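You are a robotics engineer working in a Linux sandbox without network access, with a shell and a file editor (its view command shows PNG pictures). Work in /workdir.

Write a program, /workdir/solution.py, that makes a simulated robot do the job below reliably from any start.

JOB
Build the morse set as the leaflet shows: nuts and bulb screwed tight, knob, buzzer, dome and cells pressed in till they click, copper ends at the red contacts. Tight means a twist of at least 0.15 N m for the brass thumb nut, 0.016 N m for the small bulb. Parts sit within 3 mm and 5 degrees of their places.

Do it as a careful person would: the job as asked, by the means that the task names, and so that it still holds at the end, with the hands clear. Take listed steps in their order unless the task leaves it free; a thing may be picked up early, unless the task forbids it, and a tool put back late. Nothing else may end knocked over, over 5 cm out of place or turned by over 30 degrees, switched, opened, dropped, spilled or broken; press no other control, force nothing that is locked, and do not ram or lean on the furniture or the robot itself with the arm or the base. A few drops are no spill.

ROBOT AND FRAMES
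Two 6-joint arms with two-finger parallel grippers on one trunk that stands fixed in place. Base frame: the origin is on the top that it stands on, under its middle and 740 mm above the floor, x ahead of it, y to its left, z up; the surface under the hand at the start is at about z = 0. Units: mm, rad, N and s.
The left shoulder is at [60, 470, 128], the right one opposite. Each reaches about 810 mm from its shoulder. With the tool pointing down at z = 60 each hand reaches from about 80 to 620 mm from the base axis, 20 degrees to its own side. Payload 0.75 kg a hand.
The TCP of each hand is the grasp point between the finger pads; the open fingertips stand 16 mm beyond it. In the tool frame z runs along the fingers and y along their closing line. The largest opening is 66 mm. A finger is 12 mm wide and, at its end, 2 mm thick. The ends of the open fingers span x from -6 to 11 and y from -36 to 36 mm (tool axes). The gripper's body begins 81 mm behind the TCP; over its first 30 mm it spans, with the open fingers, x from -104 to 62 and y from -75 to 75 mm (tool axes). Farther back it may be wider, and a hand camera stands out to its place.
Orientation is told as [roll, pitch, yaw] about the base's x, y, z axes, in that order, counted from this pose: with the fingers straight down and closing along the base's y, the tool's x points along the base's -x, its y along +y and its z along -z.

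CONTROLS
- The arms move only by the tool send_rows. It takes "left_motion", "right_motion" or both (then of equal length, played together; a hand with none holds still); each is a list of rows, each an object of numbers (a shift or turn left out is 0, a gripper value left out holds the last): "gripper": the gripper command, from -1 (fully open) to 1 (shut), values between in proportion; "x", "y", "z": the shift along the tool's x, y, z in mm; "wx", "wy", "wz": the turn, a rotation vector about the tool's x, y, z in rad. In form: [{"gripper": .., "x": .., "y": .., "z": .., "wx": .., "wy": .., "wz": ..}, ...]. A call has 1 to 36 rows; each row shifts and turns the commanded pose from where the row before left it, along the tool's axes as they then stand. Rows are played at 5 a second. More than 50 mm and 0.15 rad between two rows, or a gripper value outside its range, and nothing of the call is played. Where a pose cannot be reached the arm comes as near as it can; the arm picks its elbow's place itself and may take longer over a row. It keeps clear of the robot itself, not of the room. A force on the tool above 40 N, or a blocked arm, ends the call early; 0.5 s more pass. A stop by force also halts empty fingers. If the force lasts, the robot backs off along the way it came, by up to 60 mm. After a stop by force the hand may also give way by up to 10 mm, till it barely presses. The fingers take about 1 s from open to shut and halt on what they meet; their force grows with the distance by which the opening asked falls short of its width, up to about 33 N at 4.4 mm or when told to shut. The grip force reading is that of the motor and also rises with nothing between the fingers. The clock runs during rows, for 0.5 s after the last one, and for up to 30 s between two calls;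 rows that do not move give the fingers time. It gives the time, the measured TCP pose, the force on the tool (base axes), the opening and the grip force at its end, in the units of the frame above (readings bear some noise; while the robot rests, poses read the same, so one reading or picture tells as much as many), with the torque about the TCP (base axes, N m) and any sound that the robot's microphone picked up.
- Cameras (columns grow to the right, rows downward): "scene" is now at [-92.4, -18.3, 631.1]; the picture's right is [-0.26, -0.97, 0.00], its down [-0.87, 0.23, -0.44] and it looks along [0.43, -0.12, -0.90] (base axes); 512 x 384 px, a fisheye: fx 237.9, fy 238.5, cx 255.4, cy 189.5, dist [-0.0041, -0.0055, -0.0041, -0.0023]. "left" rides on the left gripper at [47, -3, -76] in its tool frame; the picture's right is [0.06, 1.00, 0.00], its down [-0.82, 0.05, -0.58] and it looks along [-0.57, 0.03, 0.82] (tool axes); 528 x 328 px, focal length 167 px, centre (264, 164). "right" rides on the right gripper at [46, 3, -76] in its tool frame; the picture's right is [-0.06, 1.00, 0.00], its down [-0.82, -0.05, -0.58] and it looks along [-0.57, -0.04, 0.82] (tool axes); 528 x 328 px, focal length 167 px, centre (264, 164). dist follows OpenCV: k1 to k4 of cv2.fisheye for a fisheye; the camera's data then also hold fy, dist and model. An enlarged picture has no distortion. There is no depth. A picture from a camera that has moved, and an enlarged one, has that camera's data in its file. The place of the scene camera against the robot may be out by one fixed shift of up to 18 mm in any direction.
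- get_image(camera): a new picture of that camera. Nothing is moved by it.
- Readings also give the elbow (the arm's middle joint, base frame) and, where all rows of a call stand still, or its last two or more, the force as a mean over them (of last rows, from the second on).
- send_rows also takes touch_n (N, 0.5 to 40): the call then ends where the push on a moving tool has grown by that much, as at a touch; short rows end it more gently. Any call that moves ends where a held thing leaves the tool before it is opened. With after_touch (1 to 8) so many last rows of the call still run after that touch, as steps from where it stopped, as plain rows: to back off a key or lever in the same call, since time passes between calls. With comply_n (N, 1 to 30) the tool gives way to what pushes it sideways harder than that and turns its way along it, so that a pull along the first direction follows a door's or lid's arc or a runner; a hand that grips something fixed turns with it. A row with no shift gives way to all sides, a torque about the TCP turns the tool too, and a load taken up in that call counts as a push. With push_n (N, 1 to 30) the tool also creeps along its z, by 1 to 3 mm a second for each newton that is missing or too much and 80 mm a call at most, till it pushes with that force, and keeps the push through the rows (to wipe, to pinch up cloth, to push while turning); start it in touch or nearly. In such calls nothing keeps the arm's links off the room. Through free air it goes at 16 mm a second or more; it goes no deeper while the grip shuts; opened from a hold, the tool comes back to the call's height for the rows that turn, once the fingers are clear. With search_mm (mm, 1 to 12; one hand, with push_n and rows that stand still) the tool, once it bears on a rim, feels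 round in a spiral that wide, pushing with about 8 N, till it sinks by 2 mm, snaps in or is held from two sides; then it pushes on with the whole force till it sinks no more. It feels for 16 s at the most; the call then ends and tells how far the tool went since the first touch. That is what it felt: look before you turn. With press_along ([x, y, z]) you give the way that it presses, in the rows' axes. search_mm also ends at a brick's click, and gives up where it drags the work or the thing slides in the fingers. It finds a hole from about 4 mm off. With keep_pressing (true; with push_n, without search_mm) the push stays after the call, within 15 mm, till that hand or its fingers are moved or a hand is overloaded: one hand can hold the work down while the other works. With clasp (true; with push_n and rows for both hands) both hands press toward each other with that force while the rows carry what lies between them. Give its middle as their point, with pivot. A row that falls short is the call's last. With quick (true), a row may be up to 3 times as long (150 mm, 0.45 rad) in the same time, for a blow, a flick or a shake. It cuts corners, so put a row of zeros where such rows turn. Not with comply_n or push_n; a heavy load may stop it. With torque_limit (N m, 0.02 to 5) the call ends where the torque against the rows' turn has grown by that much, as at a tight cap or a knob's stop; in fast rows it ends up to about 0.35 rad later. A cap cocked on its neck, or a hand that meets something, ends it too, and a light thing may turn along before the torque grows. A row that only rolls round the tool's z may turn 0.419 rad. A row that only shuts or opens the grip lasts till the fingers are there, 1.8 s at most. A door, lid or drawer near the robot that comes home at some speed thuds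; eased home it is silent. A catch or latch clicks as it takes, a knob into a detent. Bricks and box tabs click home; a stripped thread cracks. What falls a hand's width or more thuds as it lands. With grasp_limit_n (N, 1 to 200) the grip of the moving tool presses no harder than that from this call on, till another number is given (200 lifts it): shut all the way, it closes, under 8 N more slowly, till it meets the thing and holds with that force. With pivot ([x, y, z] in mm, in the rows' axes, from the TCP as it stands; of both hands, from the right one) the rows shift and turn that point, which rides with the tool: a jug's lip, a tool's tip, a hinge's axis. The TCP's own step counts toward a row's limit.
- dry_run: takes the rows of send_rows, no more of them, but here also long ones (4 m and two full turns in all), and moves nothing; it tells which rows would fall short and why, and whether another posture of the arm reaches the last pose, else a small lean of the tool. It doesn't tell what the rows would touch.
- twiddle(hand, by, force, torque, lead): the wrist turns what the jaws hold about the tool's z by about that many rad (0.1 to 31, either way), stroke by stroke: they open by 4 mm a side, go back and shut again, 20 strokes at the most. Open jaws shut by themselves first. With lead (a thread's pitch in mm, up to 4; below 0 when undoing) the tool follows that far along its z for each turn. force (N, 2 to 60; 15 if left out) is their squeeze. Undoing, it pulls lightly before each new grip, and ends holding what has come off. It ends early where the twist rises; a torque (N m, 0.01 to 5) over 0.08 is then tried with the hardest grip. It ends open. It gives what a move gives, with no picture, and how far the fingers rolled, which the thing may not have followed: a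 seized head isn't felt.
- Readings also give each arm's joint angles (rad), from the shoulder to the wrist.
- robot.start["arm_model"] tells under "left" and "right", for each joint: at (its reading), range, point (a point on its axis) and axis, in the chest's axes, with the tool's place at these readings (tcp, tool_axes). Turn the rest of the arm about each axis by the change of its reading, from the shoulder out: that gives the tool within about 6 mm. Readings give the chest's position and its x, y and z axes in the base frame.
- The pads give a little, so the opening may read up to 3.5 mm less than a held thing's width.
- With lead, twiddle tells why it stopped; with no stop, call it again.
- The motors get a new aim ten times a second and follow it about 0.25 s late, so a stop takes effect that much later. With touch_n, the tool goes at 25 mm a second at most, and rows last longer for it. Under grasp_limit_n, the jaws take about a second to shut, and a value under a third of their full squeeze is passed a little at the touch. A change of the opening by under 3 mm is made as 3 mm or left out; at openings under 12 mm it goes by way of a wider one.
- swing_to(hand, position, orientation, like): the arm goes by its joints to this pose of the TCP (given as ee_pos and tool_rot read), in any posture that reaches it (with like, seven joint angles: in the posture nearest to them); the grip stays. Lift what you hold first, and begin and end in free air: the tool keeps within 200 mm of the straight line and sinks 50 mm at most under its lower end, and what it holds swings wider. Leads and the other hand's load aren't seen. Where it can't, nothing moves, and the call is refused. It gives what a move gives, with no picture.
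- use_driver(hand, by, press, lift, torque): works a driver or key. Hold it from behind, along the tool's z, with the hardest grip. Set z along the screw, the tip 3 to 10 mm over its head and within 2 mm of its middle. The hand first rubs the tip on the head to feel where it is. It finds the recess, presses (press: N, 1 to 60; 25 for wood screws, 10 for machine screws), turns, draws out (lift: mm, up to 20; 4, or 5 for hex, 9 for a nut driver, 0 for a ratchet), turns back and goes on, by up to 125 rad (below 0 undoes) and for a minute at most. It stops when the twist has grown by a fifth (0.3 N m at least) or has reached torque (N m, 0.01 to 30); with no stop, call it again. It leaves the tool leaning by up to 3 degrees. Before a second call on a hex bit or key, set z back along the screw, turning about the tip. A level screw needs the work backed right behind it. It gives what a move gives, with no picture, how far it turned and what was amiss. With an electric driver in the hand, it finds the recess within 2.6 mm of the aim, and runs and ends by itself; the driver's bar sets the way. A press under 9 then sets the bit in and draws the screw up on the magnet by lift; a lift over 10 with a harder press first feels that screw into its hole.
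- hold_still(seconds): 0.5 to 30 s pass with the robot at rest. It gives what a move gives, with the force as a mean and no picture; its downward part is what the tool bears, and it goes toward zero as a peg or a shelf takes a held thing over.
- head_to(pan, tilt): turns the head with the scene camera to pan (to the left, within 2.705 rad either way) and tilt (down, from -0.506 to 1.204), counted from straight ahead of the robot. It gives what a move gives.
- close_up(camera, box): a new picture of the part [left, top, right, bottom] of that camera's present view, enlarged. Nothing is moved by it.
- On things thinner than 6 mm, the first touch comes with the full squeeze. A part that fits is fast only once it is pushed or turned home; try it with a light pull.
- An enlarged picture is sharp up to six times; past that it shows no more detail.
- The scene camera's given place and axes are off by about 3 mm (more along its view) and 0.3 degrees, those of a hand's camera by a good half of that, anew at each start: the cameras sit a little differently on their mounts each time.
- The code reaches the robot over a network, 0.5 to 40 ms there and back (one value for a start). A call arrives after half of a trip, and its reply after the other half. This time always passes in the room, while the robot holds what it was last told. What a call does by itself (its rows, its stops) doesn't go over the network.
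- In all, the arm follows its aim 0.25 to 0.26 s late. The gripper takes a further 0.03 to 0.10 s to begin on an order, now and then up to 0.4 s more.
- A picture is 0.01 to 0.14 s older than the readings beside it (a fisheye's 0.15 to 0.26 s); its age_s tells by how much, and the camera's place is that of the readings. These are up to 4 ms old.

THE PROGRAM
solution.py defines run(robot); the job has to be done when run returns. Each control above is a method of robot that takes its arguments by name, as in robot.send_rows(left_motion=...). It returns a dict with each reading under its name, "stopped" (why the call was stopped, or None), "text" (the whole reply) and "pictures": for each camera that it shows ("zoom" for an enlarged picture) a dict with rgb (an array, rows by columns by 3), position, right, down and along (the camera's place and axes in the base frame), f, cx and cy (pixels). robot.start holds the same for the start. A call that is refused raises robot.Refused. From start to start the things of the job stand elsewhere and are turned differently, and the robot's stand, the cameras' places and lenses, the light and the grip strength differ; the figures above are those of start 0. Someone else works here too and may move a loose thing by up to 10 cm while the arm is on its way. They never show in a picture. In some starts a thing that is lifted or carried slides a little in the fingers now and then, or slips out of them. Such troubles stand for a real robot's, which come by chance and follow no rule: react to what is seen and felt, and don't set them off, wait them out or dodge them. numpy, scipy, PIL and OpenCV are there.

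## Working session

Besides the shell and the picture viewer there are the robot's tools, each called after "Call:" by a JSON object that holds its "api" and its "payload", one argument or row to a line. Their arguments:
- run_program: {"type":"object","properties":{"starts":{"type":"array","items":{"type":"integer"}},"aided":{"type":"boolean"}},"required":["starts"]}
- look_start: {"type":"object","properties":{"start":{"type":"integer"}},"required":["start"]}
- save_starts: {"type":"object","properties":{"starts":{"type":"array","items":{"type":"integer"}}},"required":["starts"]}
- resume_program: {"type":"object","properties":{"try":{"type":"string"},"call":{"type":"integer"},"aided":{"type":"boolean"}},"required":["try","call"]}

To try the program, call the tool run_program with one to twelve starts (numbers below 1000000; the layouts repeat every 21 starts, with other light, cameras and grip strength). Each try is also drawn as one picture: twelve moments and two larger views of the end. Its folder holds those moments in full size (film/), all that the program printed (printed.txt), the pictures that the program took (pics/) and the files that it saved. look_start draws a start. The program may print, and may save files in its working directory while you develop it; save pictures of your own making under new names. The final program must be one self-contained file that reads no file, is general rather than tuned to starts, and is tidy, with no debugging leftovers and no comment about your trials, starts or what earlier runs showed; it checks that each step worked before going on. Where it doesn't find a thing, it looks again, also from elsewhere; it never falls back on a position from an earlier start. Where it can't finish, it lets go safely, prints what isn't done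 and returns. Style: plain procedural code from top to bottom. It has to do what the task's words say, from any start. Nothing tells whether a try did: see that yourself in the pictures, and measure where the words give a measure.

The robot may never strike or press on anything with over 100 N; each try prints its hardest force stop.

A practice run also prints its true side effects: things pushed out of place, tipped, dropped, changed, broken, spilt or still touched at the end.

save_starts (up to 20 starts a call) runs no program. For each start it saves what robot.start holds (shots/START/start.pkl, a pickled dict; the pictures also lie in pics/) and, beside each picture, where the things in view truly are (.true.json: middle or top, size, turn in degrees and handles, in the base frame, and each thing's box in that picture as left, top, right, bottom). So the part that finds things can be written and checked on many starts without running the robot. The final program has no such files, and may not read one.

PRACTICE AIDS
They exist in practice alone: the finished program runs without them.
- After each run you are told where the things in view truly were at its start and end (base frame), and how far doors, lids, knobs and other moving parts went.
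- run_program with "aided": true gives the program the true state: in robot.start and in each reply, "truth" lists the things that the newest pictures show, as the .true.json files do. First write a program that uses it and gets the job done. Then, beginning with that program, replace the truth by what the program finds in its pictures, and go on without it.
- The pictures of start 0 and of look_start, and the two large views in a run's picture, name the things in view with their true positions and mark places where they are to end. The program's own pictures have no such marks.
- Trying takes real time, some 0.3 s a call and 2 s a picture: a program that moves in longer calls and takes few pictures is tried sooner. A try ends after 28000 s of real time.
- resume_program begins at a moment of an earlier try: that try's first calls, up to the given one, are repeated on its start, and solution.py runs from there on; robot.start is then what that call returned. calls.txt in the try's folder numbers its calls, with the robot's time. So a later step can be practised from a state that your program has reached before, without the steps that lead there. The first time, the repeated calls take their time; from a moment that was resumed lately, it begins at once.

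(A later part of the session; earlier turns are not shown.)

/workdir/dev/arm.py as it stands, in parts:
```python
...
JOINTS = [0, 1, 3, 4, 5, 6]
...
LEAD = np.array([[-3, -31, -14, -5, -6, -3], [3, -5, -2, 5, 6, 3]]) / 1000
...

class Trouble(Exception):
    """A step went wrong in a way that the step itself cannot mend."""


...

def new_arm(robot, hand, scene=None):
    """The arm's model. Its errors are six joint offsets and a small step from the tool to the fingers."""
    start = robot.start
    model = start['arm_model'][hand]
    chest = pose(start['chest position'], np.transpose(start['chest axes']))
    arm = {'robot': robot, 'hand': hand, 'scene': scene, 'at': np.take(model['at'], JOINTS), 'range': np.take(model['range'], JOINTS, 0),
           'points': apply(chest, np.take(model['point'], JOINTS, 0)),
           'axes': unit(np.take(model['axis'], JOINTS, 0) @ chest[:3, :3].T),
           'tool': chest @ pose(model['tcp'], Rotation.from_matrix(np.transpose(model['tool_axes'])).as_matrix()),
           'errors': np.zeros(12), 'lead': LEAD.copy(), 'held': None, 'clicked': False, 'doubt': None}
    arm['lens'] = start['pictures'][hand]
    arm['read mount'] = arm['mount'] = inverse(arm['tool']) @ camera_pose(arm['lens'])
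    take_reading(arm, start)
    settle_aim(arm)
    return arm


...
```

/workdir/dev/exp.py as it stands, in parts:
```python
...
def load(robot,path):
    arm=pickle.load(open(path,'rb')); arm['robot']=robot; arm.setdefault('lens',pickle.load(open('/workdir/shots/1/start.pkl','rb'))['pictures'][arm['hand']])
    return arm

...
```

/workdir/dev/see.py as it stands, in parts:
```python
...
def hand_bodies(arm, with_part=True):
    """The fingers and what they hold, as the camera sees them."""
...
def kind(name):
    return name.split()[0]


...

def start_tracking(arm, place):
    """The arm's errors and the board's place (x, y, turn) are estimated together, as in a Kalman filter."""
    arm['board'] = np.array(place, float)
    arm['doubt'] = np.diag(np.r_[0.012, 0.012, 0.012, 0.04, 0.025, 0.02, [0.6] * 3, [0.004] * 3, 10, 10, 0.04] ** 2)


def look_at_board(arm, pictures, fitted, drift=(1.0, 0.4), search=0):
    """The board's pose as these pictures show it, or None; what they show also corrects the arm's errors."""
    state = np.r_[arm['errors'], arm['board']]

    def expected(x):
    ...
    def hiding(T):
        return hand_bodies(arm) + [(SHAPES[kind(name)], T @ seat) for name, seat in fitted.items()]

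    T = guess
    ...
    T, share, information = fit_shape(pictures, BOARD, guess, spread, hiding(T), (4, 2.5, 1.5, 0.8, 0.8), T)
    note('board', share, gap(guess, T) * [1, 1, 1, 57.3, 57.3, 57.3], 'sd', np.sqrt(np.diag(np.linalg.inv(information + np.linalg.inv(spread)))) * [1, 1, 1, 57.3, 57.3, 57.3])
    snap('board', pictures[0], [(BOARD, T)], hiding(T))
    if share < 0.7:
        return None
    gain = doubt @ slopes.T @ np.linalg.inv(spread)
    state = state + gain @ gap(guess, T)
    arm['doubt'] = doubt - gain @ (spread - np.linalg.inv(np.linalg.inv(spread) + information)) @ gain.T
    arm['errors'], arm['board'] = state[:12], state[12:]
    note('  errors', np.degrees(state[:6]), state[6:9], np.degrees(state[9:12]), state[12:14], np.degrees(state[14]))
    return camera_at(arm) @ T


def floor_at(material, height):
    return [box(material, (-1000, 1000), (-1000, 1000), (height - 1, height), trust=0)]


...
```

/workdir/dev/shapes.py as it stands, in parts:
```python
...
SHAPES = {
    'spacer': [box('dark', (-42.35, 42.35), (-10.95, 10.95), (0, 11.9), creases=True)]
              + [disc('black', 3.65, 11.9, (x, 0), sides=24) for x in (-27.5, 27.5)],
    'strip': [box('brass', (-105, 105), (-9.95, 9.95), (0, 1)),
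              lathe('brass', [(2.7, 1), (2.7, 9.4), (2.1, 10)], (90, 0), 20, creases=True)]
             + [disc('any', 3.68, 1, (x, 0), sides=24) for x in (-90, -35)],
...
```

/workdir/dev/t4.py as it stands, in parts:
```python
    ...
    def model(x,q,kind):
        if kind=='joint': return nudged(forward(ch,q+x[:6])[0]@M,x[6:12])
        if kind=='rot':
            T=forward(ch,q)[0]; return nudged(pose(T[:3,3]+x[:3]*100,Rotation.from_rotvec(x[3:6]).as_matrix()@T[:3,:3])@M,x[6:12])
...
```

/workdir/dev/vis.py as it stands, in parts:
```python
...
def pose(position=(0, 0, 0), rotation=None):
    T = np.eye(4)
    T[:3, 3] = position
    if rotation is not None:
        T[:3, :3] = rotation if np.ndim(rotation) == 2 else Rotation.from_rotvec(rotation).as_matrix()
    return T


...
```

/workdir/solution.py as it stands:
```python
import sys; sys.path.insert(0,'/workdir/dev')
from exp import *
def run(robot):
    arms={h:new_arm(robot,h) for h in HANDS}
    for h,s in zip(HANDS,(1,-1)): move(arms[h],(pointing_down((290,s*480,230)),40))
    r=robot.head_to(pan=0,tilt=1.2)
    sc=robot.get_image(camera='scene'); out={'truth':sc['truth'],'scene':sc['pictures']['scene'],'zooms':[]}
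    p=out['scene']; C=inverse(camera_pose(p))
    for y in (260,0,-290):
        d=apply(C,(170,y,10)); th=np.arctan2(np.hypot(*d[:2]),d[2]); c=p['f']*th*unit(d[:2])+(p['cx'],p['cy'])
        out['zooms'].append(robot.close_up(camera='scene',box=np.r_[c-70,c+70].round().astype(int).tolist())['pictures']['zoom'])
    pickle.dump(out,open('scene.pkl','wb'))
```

View /workdir/start0/pics/000_scene.png

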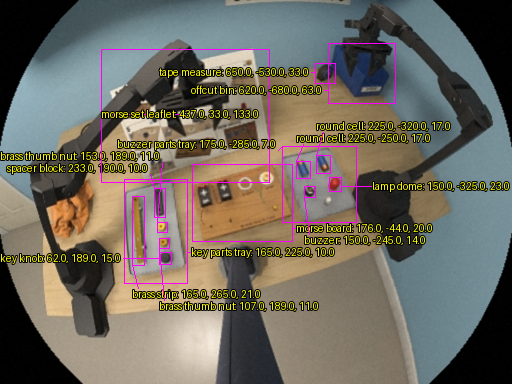

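```bash
cd /workdir; ls runs; ls runs/020*; cat runs/020*/log.txt | head -80; cat shots/1/pics/*scene.true.json | head -c 3500; ls shots/1 shots/1/pics
```

```text
002_start1
003_start1
004_start1
005_start1
006_start1
007_start1
008_start1
009_start1
010_start1
011_start1
012_start1
013_start1
014_start1
015_start1
016_start1
017_start1
018_start1
019_start1
020_start1
021_start1
022_start1
023_start1
024_start1
025_start1
026_start0
026_start2
026_start3
026_start4
026_start5
026_start6
026_start7
026_start8
cal.pkl
calls.txt
film
film.png
hover.pkl
in.pkl
k.npy
log.txt
pics
printed.txt
snap
solution.py
   #1 l swing_to 0  t 0.7 [395.8, 469.6, 284.2] w 66.0 F [0.2, -0.3, -3.6]
   #2 l send_rows 18  t 4.9 [200.4, 278.9, 220.8] w 66.0 F [2.0, -0.5, 4.8]
   #3 r swing_to 0  t 5.6 [370.7, -408.9, 290.4] w 66.0 F [4.0, 0.2, 0.6]
   #4 r send_rows 23  t 10.7 [181.9, -57.6, 94.2] w 66.0 F [-2.8, -10.8, -0.1]
mount [-0.82, 0.82, 0.31, -0.0, 0.0, -0.0] [np.float64(0.96), np.float64(0.96), np.float64(0.96), np.float64(0.96), np.float64(0.96)]
      snap 1 mount
board 0.923 [0.61, 3.49, 1.27, 1.52, -0.71, 1.84] sd [0.1, 0.1, 0.18, 0.21, 0.14, 0.05]
      snap 2 board
  errors [-0.18, 0.16, 0.1, 1.73, -0.49, 0.23] [-0.01, -0.01, 0.03] [-0.02, 0.02, 0.01] [180.86, -15.22] -89.171
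   #8 r send_rows 20  t 15.7 [194.93, -46.66, 84.72] w 66.0 F [0.0, -1.4, 1.0]
board 0.922 [0.15, -0.59, -0.16, -0.04, 0.18, 0.03] sd [0.08, 0.11, 0.19, 0.21, 0.13, 0.05]
      snap 3 board
  errors [-0.19, 0.11, 0.14, 1.66, -0.41, 0.25] [0.02, -0.35, 0.04] [-0.02, 0.09, 0.01] [180.9, -16.18] -89.16
   #10 r send_rows 30  t 22.4 [212.79, -57.26, 86.6] w 66.0 F [5.1, 14.4, -0.7]
board 0.949 [0.48, -0.17, 0.04, -0.02, -0.15, 0.01] sd [0.1, 0.12, 0.31, 0.24, 0.2, 0.07]
      snap 4 board
  errors [-0.17, 0.12, 0.14, 1.64, -0.49, 0.53] [0.08, -0.31, 0.04] [-0.01, 0.15, 0.02] [181.0, -15.89] -89.428
   #12 r send_rows 36  t 30.2 [202.35, 0.79, 74.34] w 66.0 F [-2.2, -10.2, -0.6]
   #13 r send_rows 2  t 31.2 [202.66, 1.99, 74.05] w 66.0 F [-0.6, -0.9, 1.2]
board 0.935 [-0.31, -0.23, -0.17, 0.03, 0.12, -0.09] sd [0.05, 0.07, 0.13, 0.15, 0.11, 0.04]
      snap 5 board
  errors [-0.19, 0.08, 0.18, 1.64, -0.45, 0.37] [0.13, -0.29, 0.07] [-0.05, 0.16, 0.01] [180.9, -16.26] -89.294
DUMP cal 14
   #15 r send_rows 36  t 39.0 [146.06, -262.5, 103.85] w 66.0 F [2.6, 7.9, -1.0]
   #16 r send_rows 1  t 39.7 [145.96, -262.6, 103.75] w 66.0 F [3.3, 8.3, -0.2]
buzzer 0.931 [0.16, 2.25, 0.2, 0.01, -0.04, -1.2] sd [0.08, 0.08, 0.24, 0.24, 0.19, 2.01]
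      snap 6 buzzer
   #18 r send_rows 14  t 43.1 [145.45, -259.55, 53.11] w 46.0 F [0.1, 1.4, 4.4]
buzzer 0.919 [-0.44, -0.14, 0.24, 0.03, -0.03, -0.17] sd [0.07, 0.07, 0.15, 0.22, 0.17, 1.4]
      snap 7 buzzer
   #20 r send_rows 14  t 46.5 [145.79, -258.81, 30.04] w 46.0 F [1.4, 1.3, 5.9]
 err [-0.52, 2.14, -0.59, -0.15, -0.16, 0.21]
   #21 r send_rows 4  t 47.8 [145.01, -258.09, 31.16] w 46.0 F [3.1, 6.6, -4.3]
 err [0.28, 2.84, -1.71, -0.49, 0.02, 0.14]
   #22 r send_rows 4  t 49.1 [145.98, -261.59, 30.24] w 46.0 F [0.2, -0.2, 1.7]
 err [-0.78, -0.63, -0.79, 0.01, -0.1, 0.03]
   #23 r send_rows 3  t 50.2 [144.19, -261.07, 30.16] w 46.0 F [0.0, -1.9, 3.6]
 err [1.03, -0.16, -0.72, 0.02, 0.24, -0.08]
   #24 r send_rows 3  t 51.3 [144.49, -261.37, 29.96] w 46.0 F [-1.5, -1.0, 4.0]
 err [0.72, -0.45, -0.52, 0.01, 0.23, -0.19]
   #25 r send_rows 3  t 52.4 [144.81, -261.08, 28.77] w 46.0 F [-1.3, -1.4, 2.9]
 err [0.41, -0.15, 0.68, 0.01, 0.23, -0.19]
   #26 r send_rows 3  t 53.9 [145.0, -260.32, 28.85] w 28.5 F [0.4, 1.2, 4.6]
buzzer 0.915 [-0.51, -0.09, -0.4, -0.08, 0.03, -0.0] sd [0.08, 0.06, 0.11, 0.21, 0.18, 0.3]
      snap 8 buzzer
  held [2.51, -0.08, 24.73] [0.07, -0.2, 0.19]
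   #28 r send_rows 20  t 58.5 [144.55, -263.04, 84.9] w 28.5 F [0.2, 0.6, -7.9]
buzzer 0.984 [0.0, -0.03, -0.02, -0.08, 0.04, -0.01] sd [0.07, 0.05, 0.11, 0.18, 0.18, 0.3]
      snap 9 buzzer
  held [2.51, -0.11, 24.75] [0.15, -0.16, 0.2]
   #30 r send_rows 34  t 65.8 [221.94, -42.72, 56.57] w 28.5 F [1.2, 1.8, 4.7]
board 0.921 [-0.27, 0.01, -0.41, 0.11, 0.09, 0.08] sd [0.03, 0.06, 0.11, 0.1, 0.06, 0.04]
      snap 10 board
  errors [-0.19, 0.04, 0.24, 1.68, -0.44, 0.35] [0.12, -0.25, 0.05] [-0.01, 0.18, 0.01] [180.61, -16.29] -89.22
buzzer 0.908 [-0.22, -0.03, 0.08, -0.11, 0.48, -0.01] sd [0.12, 0.06, 0.14, 0.19, 0.24, 0.39]
      snap 11 buzzer
  held [2.73, -0.14, 24.67] [0.26, 0.32, 0.21]
  off seat [-1.97, 0.86, 14.55, -0.18, 1.12, -0.07]
   #33 r send_rows 6  t 67.8 [223.55, -43.59, 53.02] w 28.5 F [2.5, 5.6, 0.9]
board 0.929 [0.25, -0.04, -0.47, 0.05, 0.06, 0.01] sd [0.03, 0.05, 0.1, 0.1, 0.06, 0.04]
      snap 12 board
  errors [-0.2, -0.02, 0.32, 1.7, -0.45, 0.35] [0.11, -0.21, 0.03] [0.01, 0.18, 0.01] [180.4, -16.83] -89.225
buzzer 0.972 [0.12, -0.01, -0.08, -0.0, -0.21, -0.01] sd [0.07, 0.05, 0.11, 0.18, 0.18, 0.3]
      snap 13 buzzer
  held [2.61, -0.14, 24.75] [0.26, 0.11, 0.21]
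  off seat [0.33, 0.43, 10.74, -0.04, -0.01, -0.2]
 err [-0.32, 0.43, -0.74, 0.04, -0.01, 0.2]
   #36 r send_rows 3  t 69.0 [222.91, -44.48, 51.73] w 28.5 F [4.0, 7.9, 0.4]
 err [0.43, -0.25, 0.66, 0.08, -0.03, -0.04]
      truth [('board', [183.0, -18.0, 20.0], -90.0, 0), ('buzzer', [223.0, -46.0, 37.0], 90.0, 0), ('tray', [167.0, -304.0, 7.0], -92.0, 0)]
DUMP hover 36
   #37 r send_rows 7  t 70.9 [222.57, -43.74, 43.95] w 28.5 F [0.6, -0.1, 10.0]
      truth [('board', [183.0, -18.0, 20.0], -90.0, 0), ('buzzer', [223.0, -46.0, 29.0], 90.0, 1), ('tray', [167.0, -304.0, 7.0], -92.0, 0)]
   #38 r send_rows 5  t 72.5 [222.68, -43.83, 43.77] w 28.5 F [-2.5, -7.0, 14.6]
     push 5 off [-0.66, 0.4, 1.37] tilt [0.61, -0.17, 1.12] lead [-0.97, 12.69, 2.83, 1.48, 2.92, 1.02]
      truth [('board', [183.0, -18.0, 20.0], -90.0, 0), ('buzzer', [223.0, -46.0, 29.0], 90.0, 0), ('tray', [167.0, -304.0, 7.0], -92.0, 0)]
   #39 r send_rows 5  t 74.0 [223.19, -44.42, 42.88] w 28.5 F [-1.2, -3.2, 19.2] heard: snap
     push 10 off [-0.15, -0.2, 0.48] tilt [0.62, -0.06, 1.11] lead [1.33, 19.71, 7.33, 0.34, 5.24, 4.14]
      truth [('board', [183.0, -18.0, 20.0], -90.0, 0), ('buzzer', [223.0, -46.0, 28.0], 90.0, 0), ('tray', [167.0, -304.0, 7.0], -92.0, 0)]
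   #40 r send_rows 5  t 75.5 [223.19, -44.42, 42.78] w 28.5 F [-0.4, -4.2, 21.2]
{"time_s": 0.0, "things": [{"name": "morse board", "centre": [183.0, -18.0, 20.0], "size": [250.0, 170.0, 39.0], "yaw": -90.0, "tilt": 0, "foot_top_z": [0.0, 39.0], "box": [259, 146, 359, 234]}, {"name": "spacer block", "centre": [233.0, 190.0, 10.0], "size": [85.0, 22.0, 12.0], "yaw": 0.0, "tilt": 0, "foot_top_z": [4.0, 16.0], "box": [242, 133, 262, 160]}, {"name": "brass strip", "centre": [165.0, 265.0, 21.0], "size": [210.0, 20.0, 10.0], "yaw": 0.0, "tilt": 0, "foot_top_z": [16.0, 26.0], "box": [199, 126, 239, 186]}, {"name": "brass thumb nut", "centre": [153.0, 189.0, 11.0], "size": [25.0, 25.0, 14.0], "yaw": 90.0, "tilt": 0, "foot_top_z": [4.0, 19.0], "box": [236, 163, 245, 172]}, {"name": "brass thumb nut", "centre": [107.0, 189.0, 11.0], "size": [25.0, 25.0, 14.0], "yaw": 90.0, "tilt": 0, "foot_top_z": [4.0, 19.0], "box": [229, 176, 238, 186]}, {"name": "round cell", "centre": [218.0, -271.0, 17.0], "size": [26.0, 50.0, 26.0], "yaw": -92.0, "tilt": 0, "foot_top_z": [4.0, 30.0], "box": [385, 201, 397, 220]}, {"name": "round cell", "centre": [215.0, -341.0, 17.0], "size": [26.0, 50.0, 26.0], "yaw": 88.0, "tilt": 0, "foot_top_z": [4.0, 30.0], "box": [404, 211, 415, 229]}, {"name": "key knob", "centre": [62.0, 189.0, 15.0], "size": [30.0, 30.0, 21.0], "yaw": 90.0, "tilt": 0, "foot_top_z": [4.0, 25.0], "box": [220, 188, 232, 200]}, {"name": "buzzer", "centre": [143.0, -263.0, 14.0], "size": [30.0, 30.0, 20.0], "yaw": 88.0, "tilt": 0, "foot_top_z": [4.0, 24.0], "box": [378, 227, 390, 239]}, {"name": "lamp dome", "centre": [140.0, -343.0, 23.0], "size": [30.0, 30.0, 38.0], "yaw": 88.0, "tilt": 0, "foot_top_z": [4.0, 42.0], "box": [398, 237, 413, 250]}, {"name": "orange t-shirt", "centre": [289.0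, 547.0, 31.0], "corners": [[196.0, 498.0, 1.0], [387.0, 470.0, 18.0], [378.0, 568.0, 74.0], [218.0, 651.0, 2.0]], "top_z": 101.0, "own_corners": [[321.0, 558.0, 9.0], [295.0, 565.0, 1.0], [231.0, 633.0, 1.0], [316.0, 447.0, 2.0]], "lies_open": 0.21, "neck": [245.0, 530.0, 2.0], "box": [137, 69, 203, 128]}, {"name": "buzzer parts tray", "centre": [167.0, -304.0, 7.0], "size": [170.0, 220.0, 13.0], "yaw": -92.0, "tilt": 0, "foot_top_z": [0.0, 13.0], "box": [358, 188, 424, 282]}, {"name": "magnifying glass", "centre": [630.0, 560.0, 9.0], "size": [190.0, 83.0, 18.0], "yaw": -65.0, "tilt": 0, "foot_top_z": [0.0, 18.0], "handles": [[610.0, 603.0, 9.0]], "box": [192, 41, 236, 57]}, {"name": "tape measure", "centre": [650.0, -530.0, 33.0], "size": [72.0, 32.0, 67.0], "yaw": -70.0, "tilt": 1, "foot_top_z": [0.0, 67.0], "box": [445, 128, 465, 148]}, {"name": "key parts tray", "centre": [165.0, 225.0, 10.0], "size": [170.0, 270.0, 19.0], "yaw": -90.0, "tilt": 0, "foot_top_z": [0.0, 19.0], "box": [186, 119, 275, 212]}, {"name": "morse set leaflet", "centre": [415.0, -15.0, 133.0], "size": [420.0, 193.0, 265.0], "yaw": -89.0, "tilt": 0, "foot_top_z": [0.0, 265.0], "box": [262, 33, 438, 179]}]}shots/1:
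pics
start.pkl

shots/1/pics:
000_left.json
000_left.png
000_left.true.json
000_right.json
000_right.png
000_right.true.json
000_scene.json
000_scene.png
000_scene.true.json
```

```bash
cd /workdir; for r in 017 018 019 021 022 023; do echo "=== $r"; cat runs/${r}_start1/solution.py; done; grep -v snap runs/019_start1/log.txt | cut -c1-200 | head -70
```

```text
=== 017
import sys; sys.path.insert(0,'/workdir/dev')
from exp import *
def run(robot):
    a=load(robot,'/workdir/runs/015_start1/on3.pkl'); CALLS[0]=96
    T=hand_pose(a)
    r=roll(a,1.0,None,.2); truth(a,'nut','board','strip')
    settle_aim(a)
    for k in range(20):
        roll(a,-2,34)
        r=roll(a,2,0,.3,torque_limit=.2,grasp_limit_n=15); truth(a,'nut','board','strip')
        if r['stopped']: break
    dump(a,'tight'); snap('t',photograph(a))
=== 018
import sys; sys.path.insert(0,'/workdir/dev')
from exp import *
def run(robot):
    a=load(robot,'/workdir/runs/017_start1/tight.pkl'); CALLS[0]=133; a['held']=None
    take_reading(a,robot.start); settle_aim(a)
    T=hand_pose(a); T[2,3]=52.5
    move(a,(T,2)); home_in(a,T)
    snap('t',photograph(a,apply(T,[(-20,-25,0),(20,25,20)])))
    r=roll(a,1.5,0,.3,grasp_limit_n=200); truth(a,'nut','board','strip')
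    for k in range(16):
        r=roll(a,.1,None,.1); truth(a,'nut','board','strip')
        if r['stopped']: break
    snap('t',photograph(a))
=== 019
import sys; sys.path.insert(0,'/workdir/dev')
from exp import *
def run(robot):
    a=load(robot,'/workdir/runs/017_start1/tight.pkl'); CALLS[0]=155; a['held']=None
    take_reading(a,robot.start); a['sent']=forward(a,a['joints']+np.array([5.47, -21.04, -9.63, -1.97, -2.52, -47.58])/1000)[0]
    for k in range(14):
        r=roll(a,.08,None,.1); truth(a,'nut','board','strip')
        if r['stopped']: break
    snap('t',photograph(a))
=== 021
import sys; sys.path.insert(0,'/workdir/dev')
from exp import *
def run(robot):
    a=load(robot,'/workdir/runs/020_start1/in.pkl'); CALLS[0]=44
    fitted={'buzzer':pose((*RING,18))}
    T=hand_pose(a); play(a,[a['joints']+a['lead'].mean(0)]*2); grip(a,42); a['held']=None
    move(a,(raised(T,40),8))
    pick(a,'bulb',START1['bulb'],hold_pose(18,1.5),30,grasp_limit_n=12)
    seat=pose((*SOCKET,22),(0,0,np.pi/2))
    G=approach(a,seat,11.5,fitted); truth(a,'bulb','board'); dump(a,'hover')
    move(a,(raised(G,4),2)); logk(a); truth(a,'bulb','board')
    sight(a,seat,fitted); dump(a,'on')
    move(a,(raised(G,0),2)); logk(a); truth(a,'bulb','board')
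    sight(a,seat,fitted); dump(a,'on2')
=== 022
import sys; sys.path.insert(0,'/workdir/dev')
from exp import *
def run(robot):
    a=load(robot,'/workdir/runs/021_start1/on.pkl'); CALLS[0]=72
    r=roll(a,1.5,None,.2); truth(a,'bulb','board')
    play(a,[a['joints']+a['lead'].mean(0)]*2)
    T=hand_pose(a)
    for k in range(16):
        roll(a,-2,22)
        if k==0: a['held']=None; snap('open',photograph(a,apply(hand_pose(a),[(-20,-20,30),(20,20,0)])))
        if k in(3,6):
            T=raised(hand_pose(a),-2); move(a,(T,2),learn=0)
        r=roll(a,2,0,.3,grasp_limit_n=6); truth(a,'bulb','board')
        if r['stopped']: break
    roll(a,-1,22)
    snap('open',photograph(a,apply(hand_pose(a),[(-20,-20,30),(20,20,0)]))); dump(a,'done')
=== 023
import sys; sys.path.insert(0,'/workdir/dev')
from exp import *
def run(robot):
    a=load(robot,'/workdir/runs/022_start1/done.pkl'); CALLS[0]=111; a['lead']=LEAD.copy()
    T=hand_pose(a); move(a,(raised(T,22),4),learn=0)
    fitted={'buzzer':pose((*RING,18)),'bulb':pose((*SOCKET,21.8))}
    B=look_at_board(a,[photograph(a)],fitted,(4,1))
    T[:3,3]=apply(B,(*SOCKET,21.8+18+16)); T=T@pose((-1.5,0,0))
    move(a,(T,2)); home_in(a,T)
    snap('open',photograph(a,apply(hand_pose(a),[(-20,-20,30),(20,20,0)])))
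    for f in (9,12,12,16,16,22,22,200,200):
        r=roll(a,.7,0,.15,grasp_limit_n=f); truth(a,'bulb','board')
        if r['stopped'] or 'heard' in r['text']: break
        roll(a,-.7,22)
   #156 l send_rows 1  t 265.2 [132.04, 28.66, 51.69] w 24.1 F [0.9, -4.7, 3.1]
     M [-0.11, -0.01, 0.22] grip 32.5 lead [7.77, -20.51, -9.77, -3.49, -7.03, -25.69] q7 -0.682
      truth [('board', [181.0, -16.0, 20.0], -90.0, 0), ('strip', [126.0, -10.0, 35.0], -91.0, 0), ('nut', [127.0, 25.0, 39.0], 105.0, 0), ('nut', [107.0, 189.0, 11.0], 90.0, 0)]
   #157 l send_rows 1  t 265.9 [132.97, 29.31, 51.59] w 24.0 F [1.4, -4.4, -0.5]
     M [-0.17, 0.04, 0.31] grip 32.9 lead [10.29, -19.8, -11.32, -4.31, -7.11, -30.8] q7 -0.757
      truth [('board', [181.0, -16.0, 20.0], -90.0, 0), ('strip', [126.0, -10.0, 35.0], -91.0, 0), ('nut', [127.0, 25.0, 39.0], 105.0, 0), ('nut', [107.0, 189.0, 11.0], 90.0, 0)]
   #158 l send_rows 1  t 266.6 [133.51, 29.51, 51.62] w 24.0 F [1.9, -7.0, 2.5]
     M [0.28, 0.12, 0.37] grip 33.1 lead [9.93, -19.09, -12.43, -0.53, -6.12, -37.77] q7 -0.83
      truth [('board', [181.0, -16.0, 20.0], -90.0, 0), ('strip', [126.0, -10.0, 35.0], -91.0, 0), ('nut', [126.0, 24.0, 39.0], 105.0, 0), ('nut', [107.0, 189.0, 11.0], 90.0, 0)]
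   #159 l send_rows 1  t 267.4 [134.23, 29.44, 51.62] w 23.6 F [1.6, -2.5, -0.9]
     M [0.28, 0.09, 0.43] grip 32.9 lead [11.24, -19.18, -12.29, -0.06, -5.29, -50.65] q7 -0.897
      truth [('board', [181.0, -16.0, 20.0], -90.0, 0), ('strip', [126.0, -10.0, 35.0], -91.0, 0), ('nut', [126.0, 24.0, 39.0], 105.0, 0), ('nut', [107.0, 189.0, 11.0], 90.0, 0)]
   #160 l send_rows 1  t 268.1 [135.38, 29.87, 51.63] w 23.0 F [2.4, -2.0, -0.1]
     M [0.26, 0.15, 0.27] grip 33.3 lead [13.63, -19.19, -12.26, 0.41, -6.47, -23.48] q7 -1.005
      truth [('board', [181.0, -16.0, 20.0], -90.0, 0), ('strip', [126.0, -11.0, 35.0], -91.0, 0), ('nut', [126.0, 24.0, 39.0], 104.0, 0), ('nut', [107.0, 189.0, 11.0], 90.0, 0)]
   #161 l send_rows 1  t 268.8 [135.92, 29.78, 51.65] w 22.6 F [2.5, 1.3, 0.0]
     M [0.28, 0.07, 0.35] grip 32.3 lead [13.49, -19.92, -11.02, 3.36, -7.3, -45.88] q7 -1.062
      truth [('board', [181.0, -16.0, 20.0], -90.0, 0), ('strip', [126.0, -11.0, 35.0], -91.0, 0), ('nut', [126.0, 24.0, 39.0], 104.0, 0), ('nut', [107.0, 189.0, 11.0], 90.0, 0)]
   #162 l send_rows 1  t 269.5 [136.15, 29.58, 51.65] w 22.6 F [1.1, 2.0, 0.3]
     M [0.1, 0.03, 0.52] grip 33.4 lead [13.48, -20.16, -10.62, 4.29, -6.71, -59.29] q7 -1.129
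      truth [('board', [180.0, -17.0, 20.0], -91.0, 0), ('strip', [125.0, -10.0, 35.0], -91.0, 0), ('nut', [126.0, 24.0, 39.0], 100.0, 0), ('nut', [107.0, 189.0, 11.0], 90.0, 0)]
   #163 l send_rows 1  t 270.2 [136.39, 29.49, 51.66] w 22.6 F [2.0, 2.4, 0.4]
     M [-0.09, -0.03, 0.58] grip 33.2 lead [13.6, -20.13, -10.66, 5.0, -5.99, -61.48] q7 -1.206
      truth [('board', [179.0, -17.0, 20.0], -92.0, 0), ('strip', [125.0, -10.0, 35.0], -92.0, 0), ('nut', [126.0, 24.0, 39.0], 96.0, 0), ('nut', [107.0, 189.0, 11.0], 90.0, 0)]
   #164 l send_rows 1  t 270.9 [136.44, 29.49, 51.76] w 22.6 F [0.8, 3.6, -0.4]
     M [0.04, 0.08, 0.48] grip 32.6 lead [13.53, -20.11, -10.33, 5.17, -6.54, -60.63] q7 -1.287
      truth [('board', [178.0, -19.0, 20.0], -94.0, 0), ('strip', [123.0, -10.0, 35.0], -94.0, 0), ('nut', [125.0, 25.0, 39.0], 92.0, 0), ('nut', [107.0, 189.0, 11.0], 90.0, 0)]
   #165 l send_rows 1  t 271.6 [136.69, 29.49, 51.56] w 22.1 F [1.1, 1.8, -0.1]
     M [0.37, 0.03, 0.31] grip 33.1 lead [13.87, -20.14, -11.01, 5.43, -5.27, -39.4] q7 -1.389
      truth [('board', [176.0, -20.0, 20.0], -95.0, 0), ('strip', [121.0, -9.0, 35.0], -96.0, 0), ('nut', [125.0, 25.0, 39.0], 90.0, 0), ('nut', [107.0, 189.0, 11.0], 90.0, 0)]
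   #166 l send_rows 1  t 272.3 [137.31, 29.6, 51.96] w 21.4 F [1.1, 2.6, 0.0]
     M [0.09, 0.09, 0.37] grip 32.5 lead [15.12, -18.35, -12.49, 5.66, -3.54, -52.26] q7 -1.456
      truth [('board', [175.0, -20.0, 20.0], -95.0, 0), ('strip', [121.0, -9.0, 35.0], -96.0, 0), ('nut', [124.0, 25.0, 39.0], 90.0, 0), ('nut', [107.0, 189.0, 11.0], 90.0, 0)]
   #167 l send_rows 1  t 273.0 [137.66, 29.18, 51.97] w 20.4 F [3.1, -3.6, -0.4]
     M [0.29, 0.14, 0.2] grip 33.3 lead [14.9, -18.14, -12.83, 7.49, -0.84, -30.25] q7 -1.558
      truth [('board', [174.0, -20.0, 20.0], -96.0, 0), ('strip', [120.0, -9.0, 35.0], -96.0, 0), ('nut', [123.0, 26.0, 39.0], 89.0, 0), ('nut', [107.0, 189.0, 11.0], 90.0, 0)]
   #168 l send_rows 1  t 273.7 [138.09, 28.28, 51.55] w 19.5 F [3.7, -6.0, 0.1]
     M [0.34, -0.08, 0.15] grip 32.6 lead [15.82, -19.79, -11.62, 6.55, 2.56, -24.94] q7 -1.643
      truth [('board', [173.0, -20.0, 20.0], -96.0, 0), ('strip', [119.0, -9.0, 35.0], -96.0, 0), ('nut', [123.0, 26.0, 39.0], 89.0, 0), ('nut', [107.0, 189.0, 11.0], 90.0, 0)]
   #169 l send_rows 1  t 274.4 [137.84, 28.56, 51.65] w 18.5 F [1.6, 3.8, -1.5]
     M [-0.21, 0.0, 0.14] grip 33.8 lead [15.19, -19.18, -12.23, 6.75, 1.61, -20.65] q7 -1.727
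      truth [('board', [172.0, -19.0, 20.0], -97.0, 0), ('strip', [118.0, -7.0, 35.0], -97.0, 0), ('nut', [122.0, 27.0, 39.0], 88.0, 0), ('nut', [107.0, 189.0, 11.0], 90.0, 0)]
```

```bash
cd /workdir
python - <<'EOF'
import re
s=open('/workdir/dev/see.py').read()
s=s.replace('''def start_tracking(arm, place):
    """The arm's errors and the board's place (x, y, turn) are estimated together, as in a Kalman filter."""
    arm['board'] = np.array(place, float)
    arm['doubt'] = np.diag(np.r_[0.012, 0.012, 0.012, 0.04, 0.025, 0.02, [0.6] * 3, [0.004] * 3, 10, 10, 0.04] ** 2)


def look_at_board(arm, pictures, fitted, drift=(1.0, 0.4), search=0):
    """The board's pose as these pictures show it, or None; what they show also corrects the arm's errors."""
    state = np.r_[arm['errors'], arm['board']]
''','''def with_fitted(scene, T):
    """The parts that are on the board so far, when the board has this pose."""
    return [(SHAPES[kind(name)], T @ seat) for name, seat in scene['fitted'].items()]


def look_at_board(arm, pictures, drift, search=0, also=()):
    """The board's pose as these pictures show it, or None.

    The arm's errors and the board's place (x, y, turn) are estimated together, as in a Kalman filter;
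    drift is how far the board may have gone since the last look (mm, degrees)."""
    scene = arm['scene']
    state = np.r_[arm['errors'], scene['place']]
''')
s=s.replace('''        return hand_bodies(arm) + [(SHAPES[kind(name)], T @ seat) for name, seat in fitted.items()]
''','''        return hand_bodies(arm) + with_fitted(scene, T) + [(shape, T @ seat) for shape, seat in also]
''')
s=s.replace("    arm['errors'], arm['board'] = state[:12], state[12:]","    arm['errors'], scene['place'] = state[:12], state[12:]")
s=s.replace('''def floor_at(''','''def track_board(arm, pictures, also=()):
    for drift, search in (((1.0, 0.4), 0), ((10, 3), 24)):
        board = look_at_board(arm, pictures, drift, search, also)
        if board is not None:
            return board
    raise Trouble('the board is not where it was')


def floor_at(''')
open('/workdir/dev/see.py','w').write(s)
s=open('/workdir/dev/arm.py').read()
s=s.replace("def new_arm(robot, hand, scene=None):","def new_arm(robot, hand, scene):")
s=s.replace("""    arm = {'robot': robot, 'hand': hand, 'scene': scene, 'at': np.take(model['at'], JOINTS), 'range': np.take(model['range'], JOINTS, 0),
""","""    arm = {'robot': robot, 'hand': hand, 'scene': scene,
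           'at': np.take(model['at'], JOINTS), 'range': np.take(model['range'], JOINTS, 0),
""")
s=s.replace("""'errors': np.zeros(12), 'lead': LEAD.copy(), 'held': None, 'clicked': False, 'doubt': None}""",
"""'errors': np.zeros(12), 'doubt': np.diag(DOUBT ** 2), 'calibrated': False, 'lead': LEAD.copy(),
           'held': None, 'clicked': False}""")
s=s.replace("""

class Trouble""","""
# How unsure things are at first: the joints' offsets, the step to the fingers, and the board's place.
DOUBT = np.r_[0.012, 0.012, 0.012, 0.04, 0.025, 0.02, [0.6] * 3, [0.004] * 3, 10, 10, 0.04]


class Trouble""")
open('/workdir/dev/arm.py','w').write(s)
EOF
sed -n 1,20p dev/arm.py; cat tmp/tr.py; python - <<'EOF'
import pickle
d=pickle.load(open('/workdir/shots/1/start.pkl','rb')); print(d.keys()); print(d['text'][:1500])
EOF
grep -rh "heard" runs/*/calls.txt runs/*/log.txt | cut -c1-200 | head
```

```text
from shapes import *

# ---------------------------------------------------------------- the arms

HANDS = ('left', 'right')
JOINTS = [0, 1, 3, 4, 5, 6]
DOWN = np.diag([-1.0, 1.0, -1.0])
UP = np.array([0, 0, 1.0])
# Friction: how far each joint's command must run ahead of the joint while it turns backward, and forward (rad).
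LEAD = np.array([[-3, -31, -14, -5, -6, -3], [3, -5, -2, 5, 6, 3]]) / 1000
STIFFNESS = np.array([300, 300, 280, 30, 30, 8.2])  # N m for each radian that a command runs ahead

# How unsure things are at first: the joints' offsets, the step to the fingers, and the board's place.
DOUBT = np.r_[0.012, 0.012, 0.012, 0.04, 0.025, 0.02, [0.6] * 3, [0.004] * 3, 10, 10, 0.04]


class Trouble(Exception):
    """A step went wrong in a way that the step itself cannot mend."""


import re,glob,numpy as np,pickle
def scene(s):
    d=pickle.load(open(glob.glob(f'/workdir/runs/026_start{s}/scene.pkl')[0],'rb')); return d
dict_keys(['stopped', 'text', 'time', 'left_ee_pos', 'left_tool_rot', 'left_wrist_force', 'left_moment', 'left_width', 'left_grip_force', 'left_joint angles', 'left_elbow', 'right_ee_pos', 'right_tool_rot', 'right_wrist_force', 'right_moment', 'right_width', 'right_grip_force', 'right_joint angles', 'right_elbow', 'chest position', 'chest axes', 'head pan, tilt', 'pictures', 'arm_model'])
time: 0.0
left_ee_pos: [396.6, 469.7, 284.4]
left_tool_rot: [0.002, 0.016, 0.0]
left_wrist_force: [0.2, -0.4, 0.5]
left_moment: [-0.03, -0.04, 0.01]
left_width: 66.0
left_grip_force: 0.1
left_joint angles: [0.002, -0.051, 0.0, 1.442, -0.002, 1.766, 0.002]
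left_elbow: [104.1, 470.0, 431.1]
right_ee_pos: [370.8, -408.9, 290.3]
right_tool_rot: [-0.005, 0.014, 0.0]
right_wrist_force: [0.9, -0.1, 0.6]
right_moment: [0.0, -0.05, 0.01]
right_width: 66.0
right_grip_force: 0.0
right_joint angles: [0.195, -0.113, 0.0, 1.492, -0.002, 1.778, 0.195]
right_elbow: [84.9, -465.1, 433.2]
chest position: [-0.0, 0.1, 128.0]
chest axes: [[1.0, 0.0, 0.0], [0.0, 1.0, 0.0], [0.0, 0.0, 1.0]]
head pan, tilt: [0.436, 1.201]
   #39 r send_rows 5  t 74.0 [223.19, -44.42, 42.88] w 28.5 F [-1.2, -3.2, 19.2] heard: snap
```

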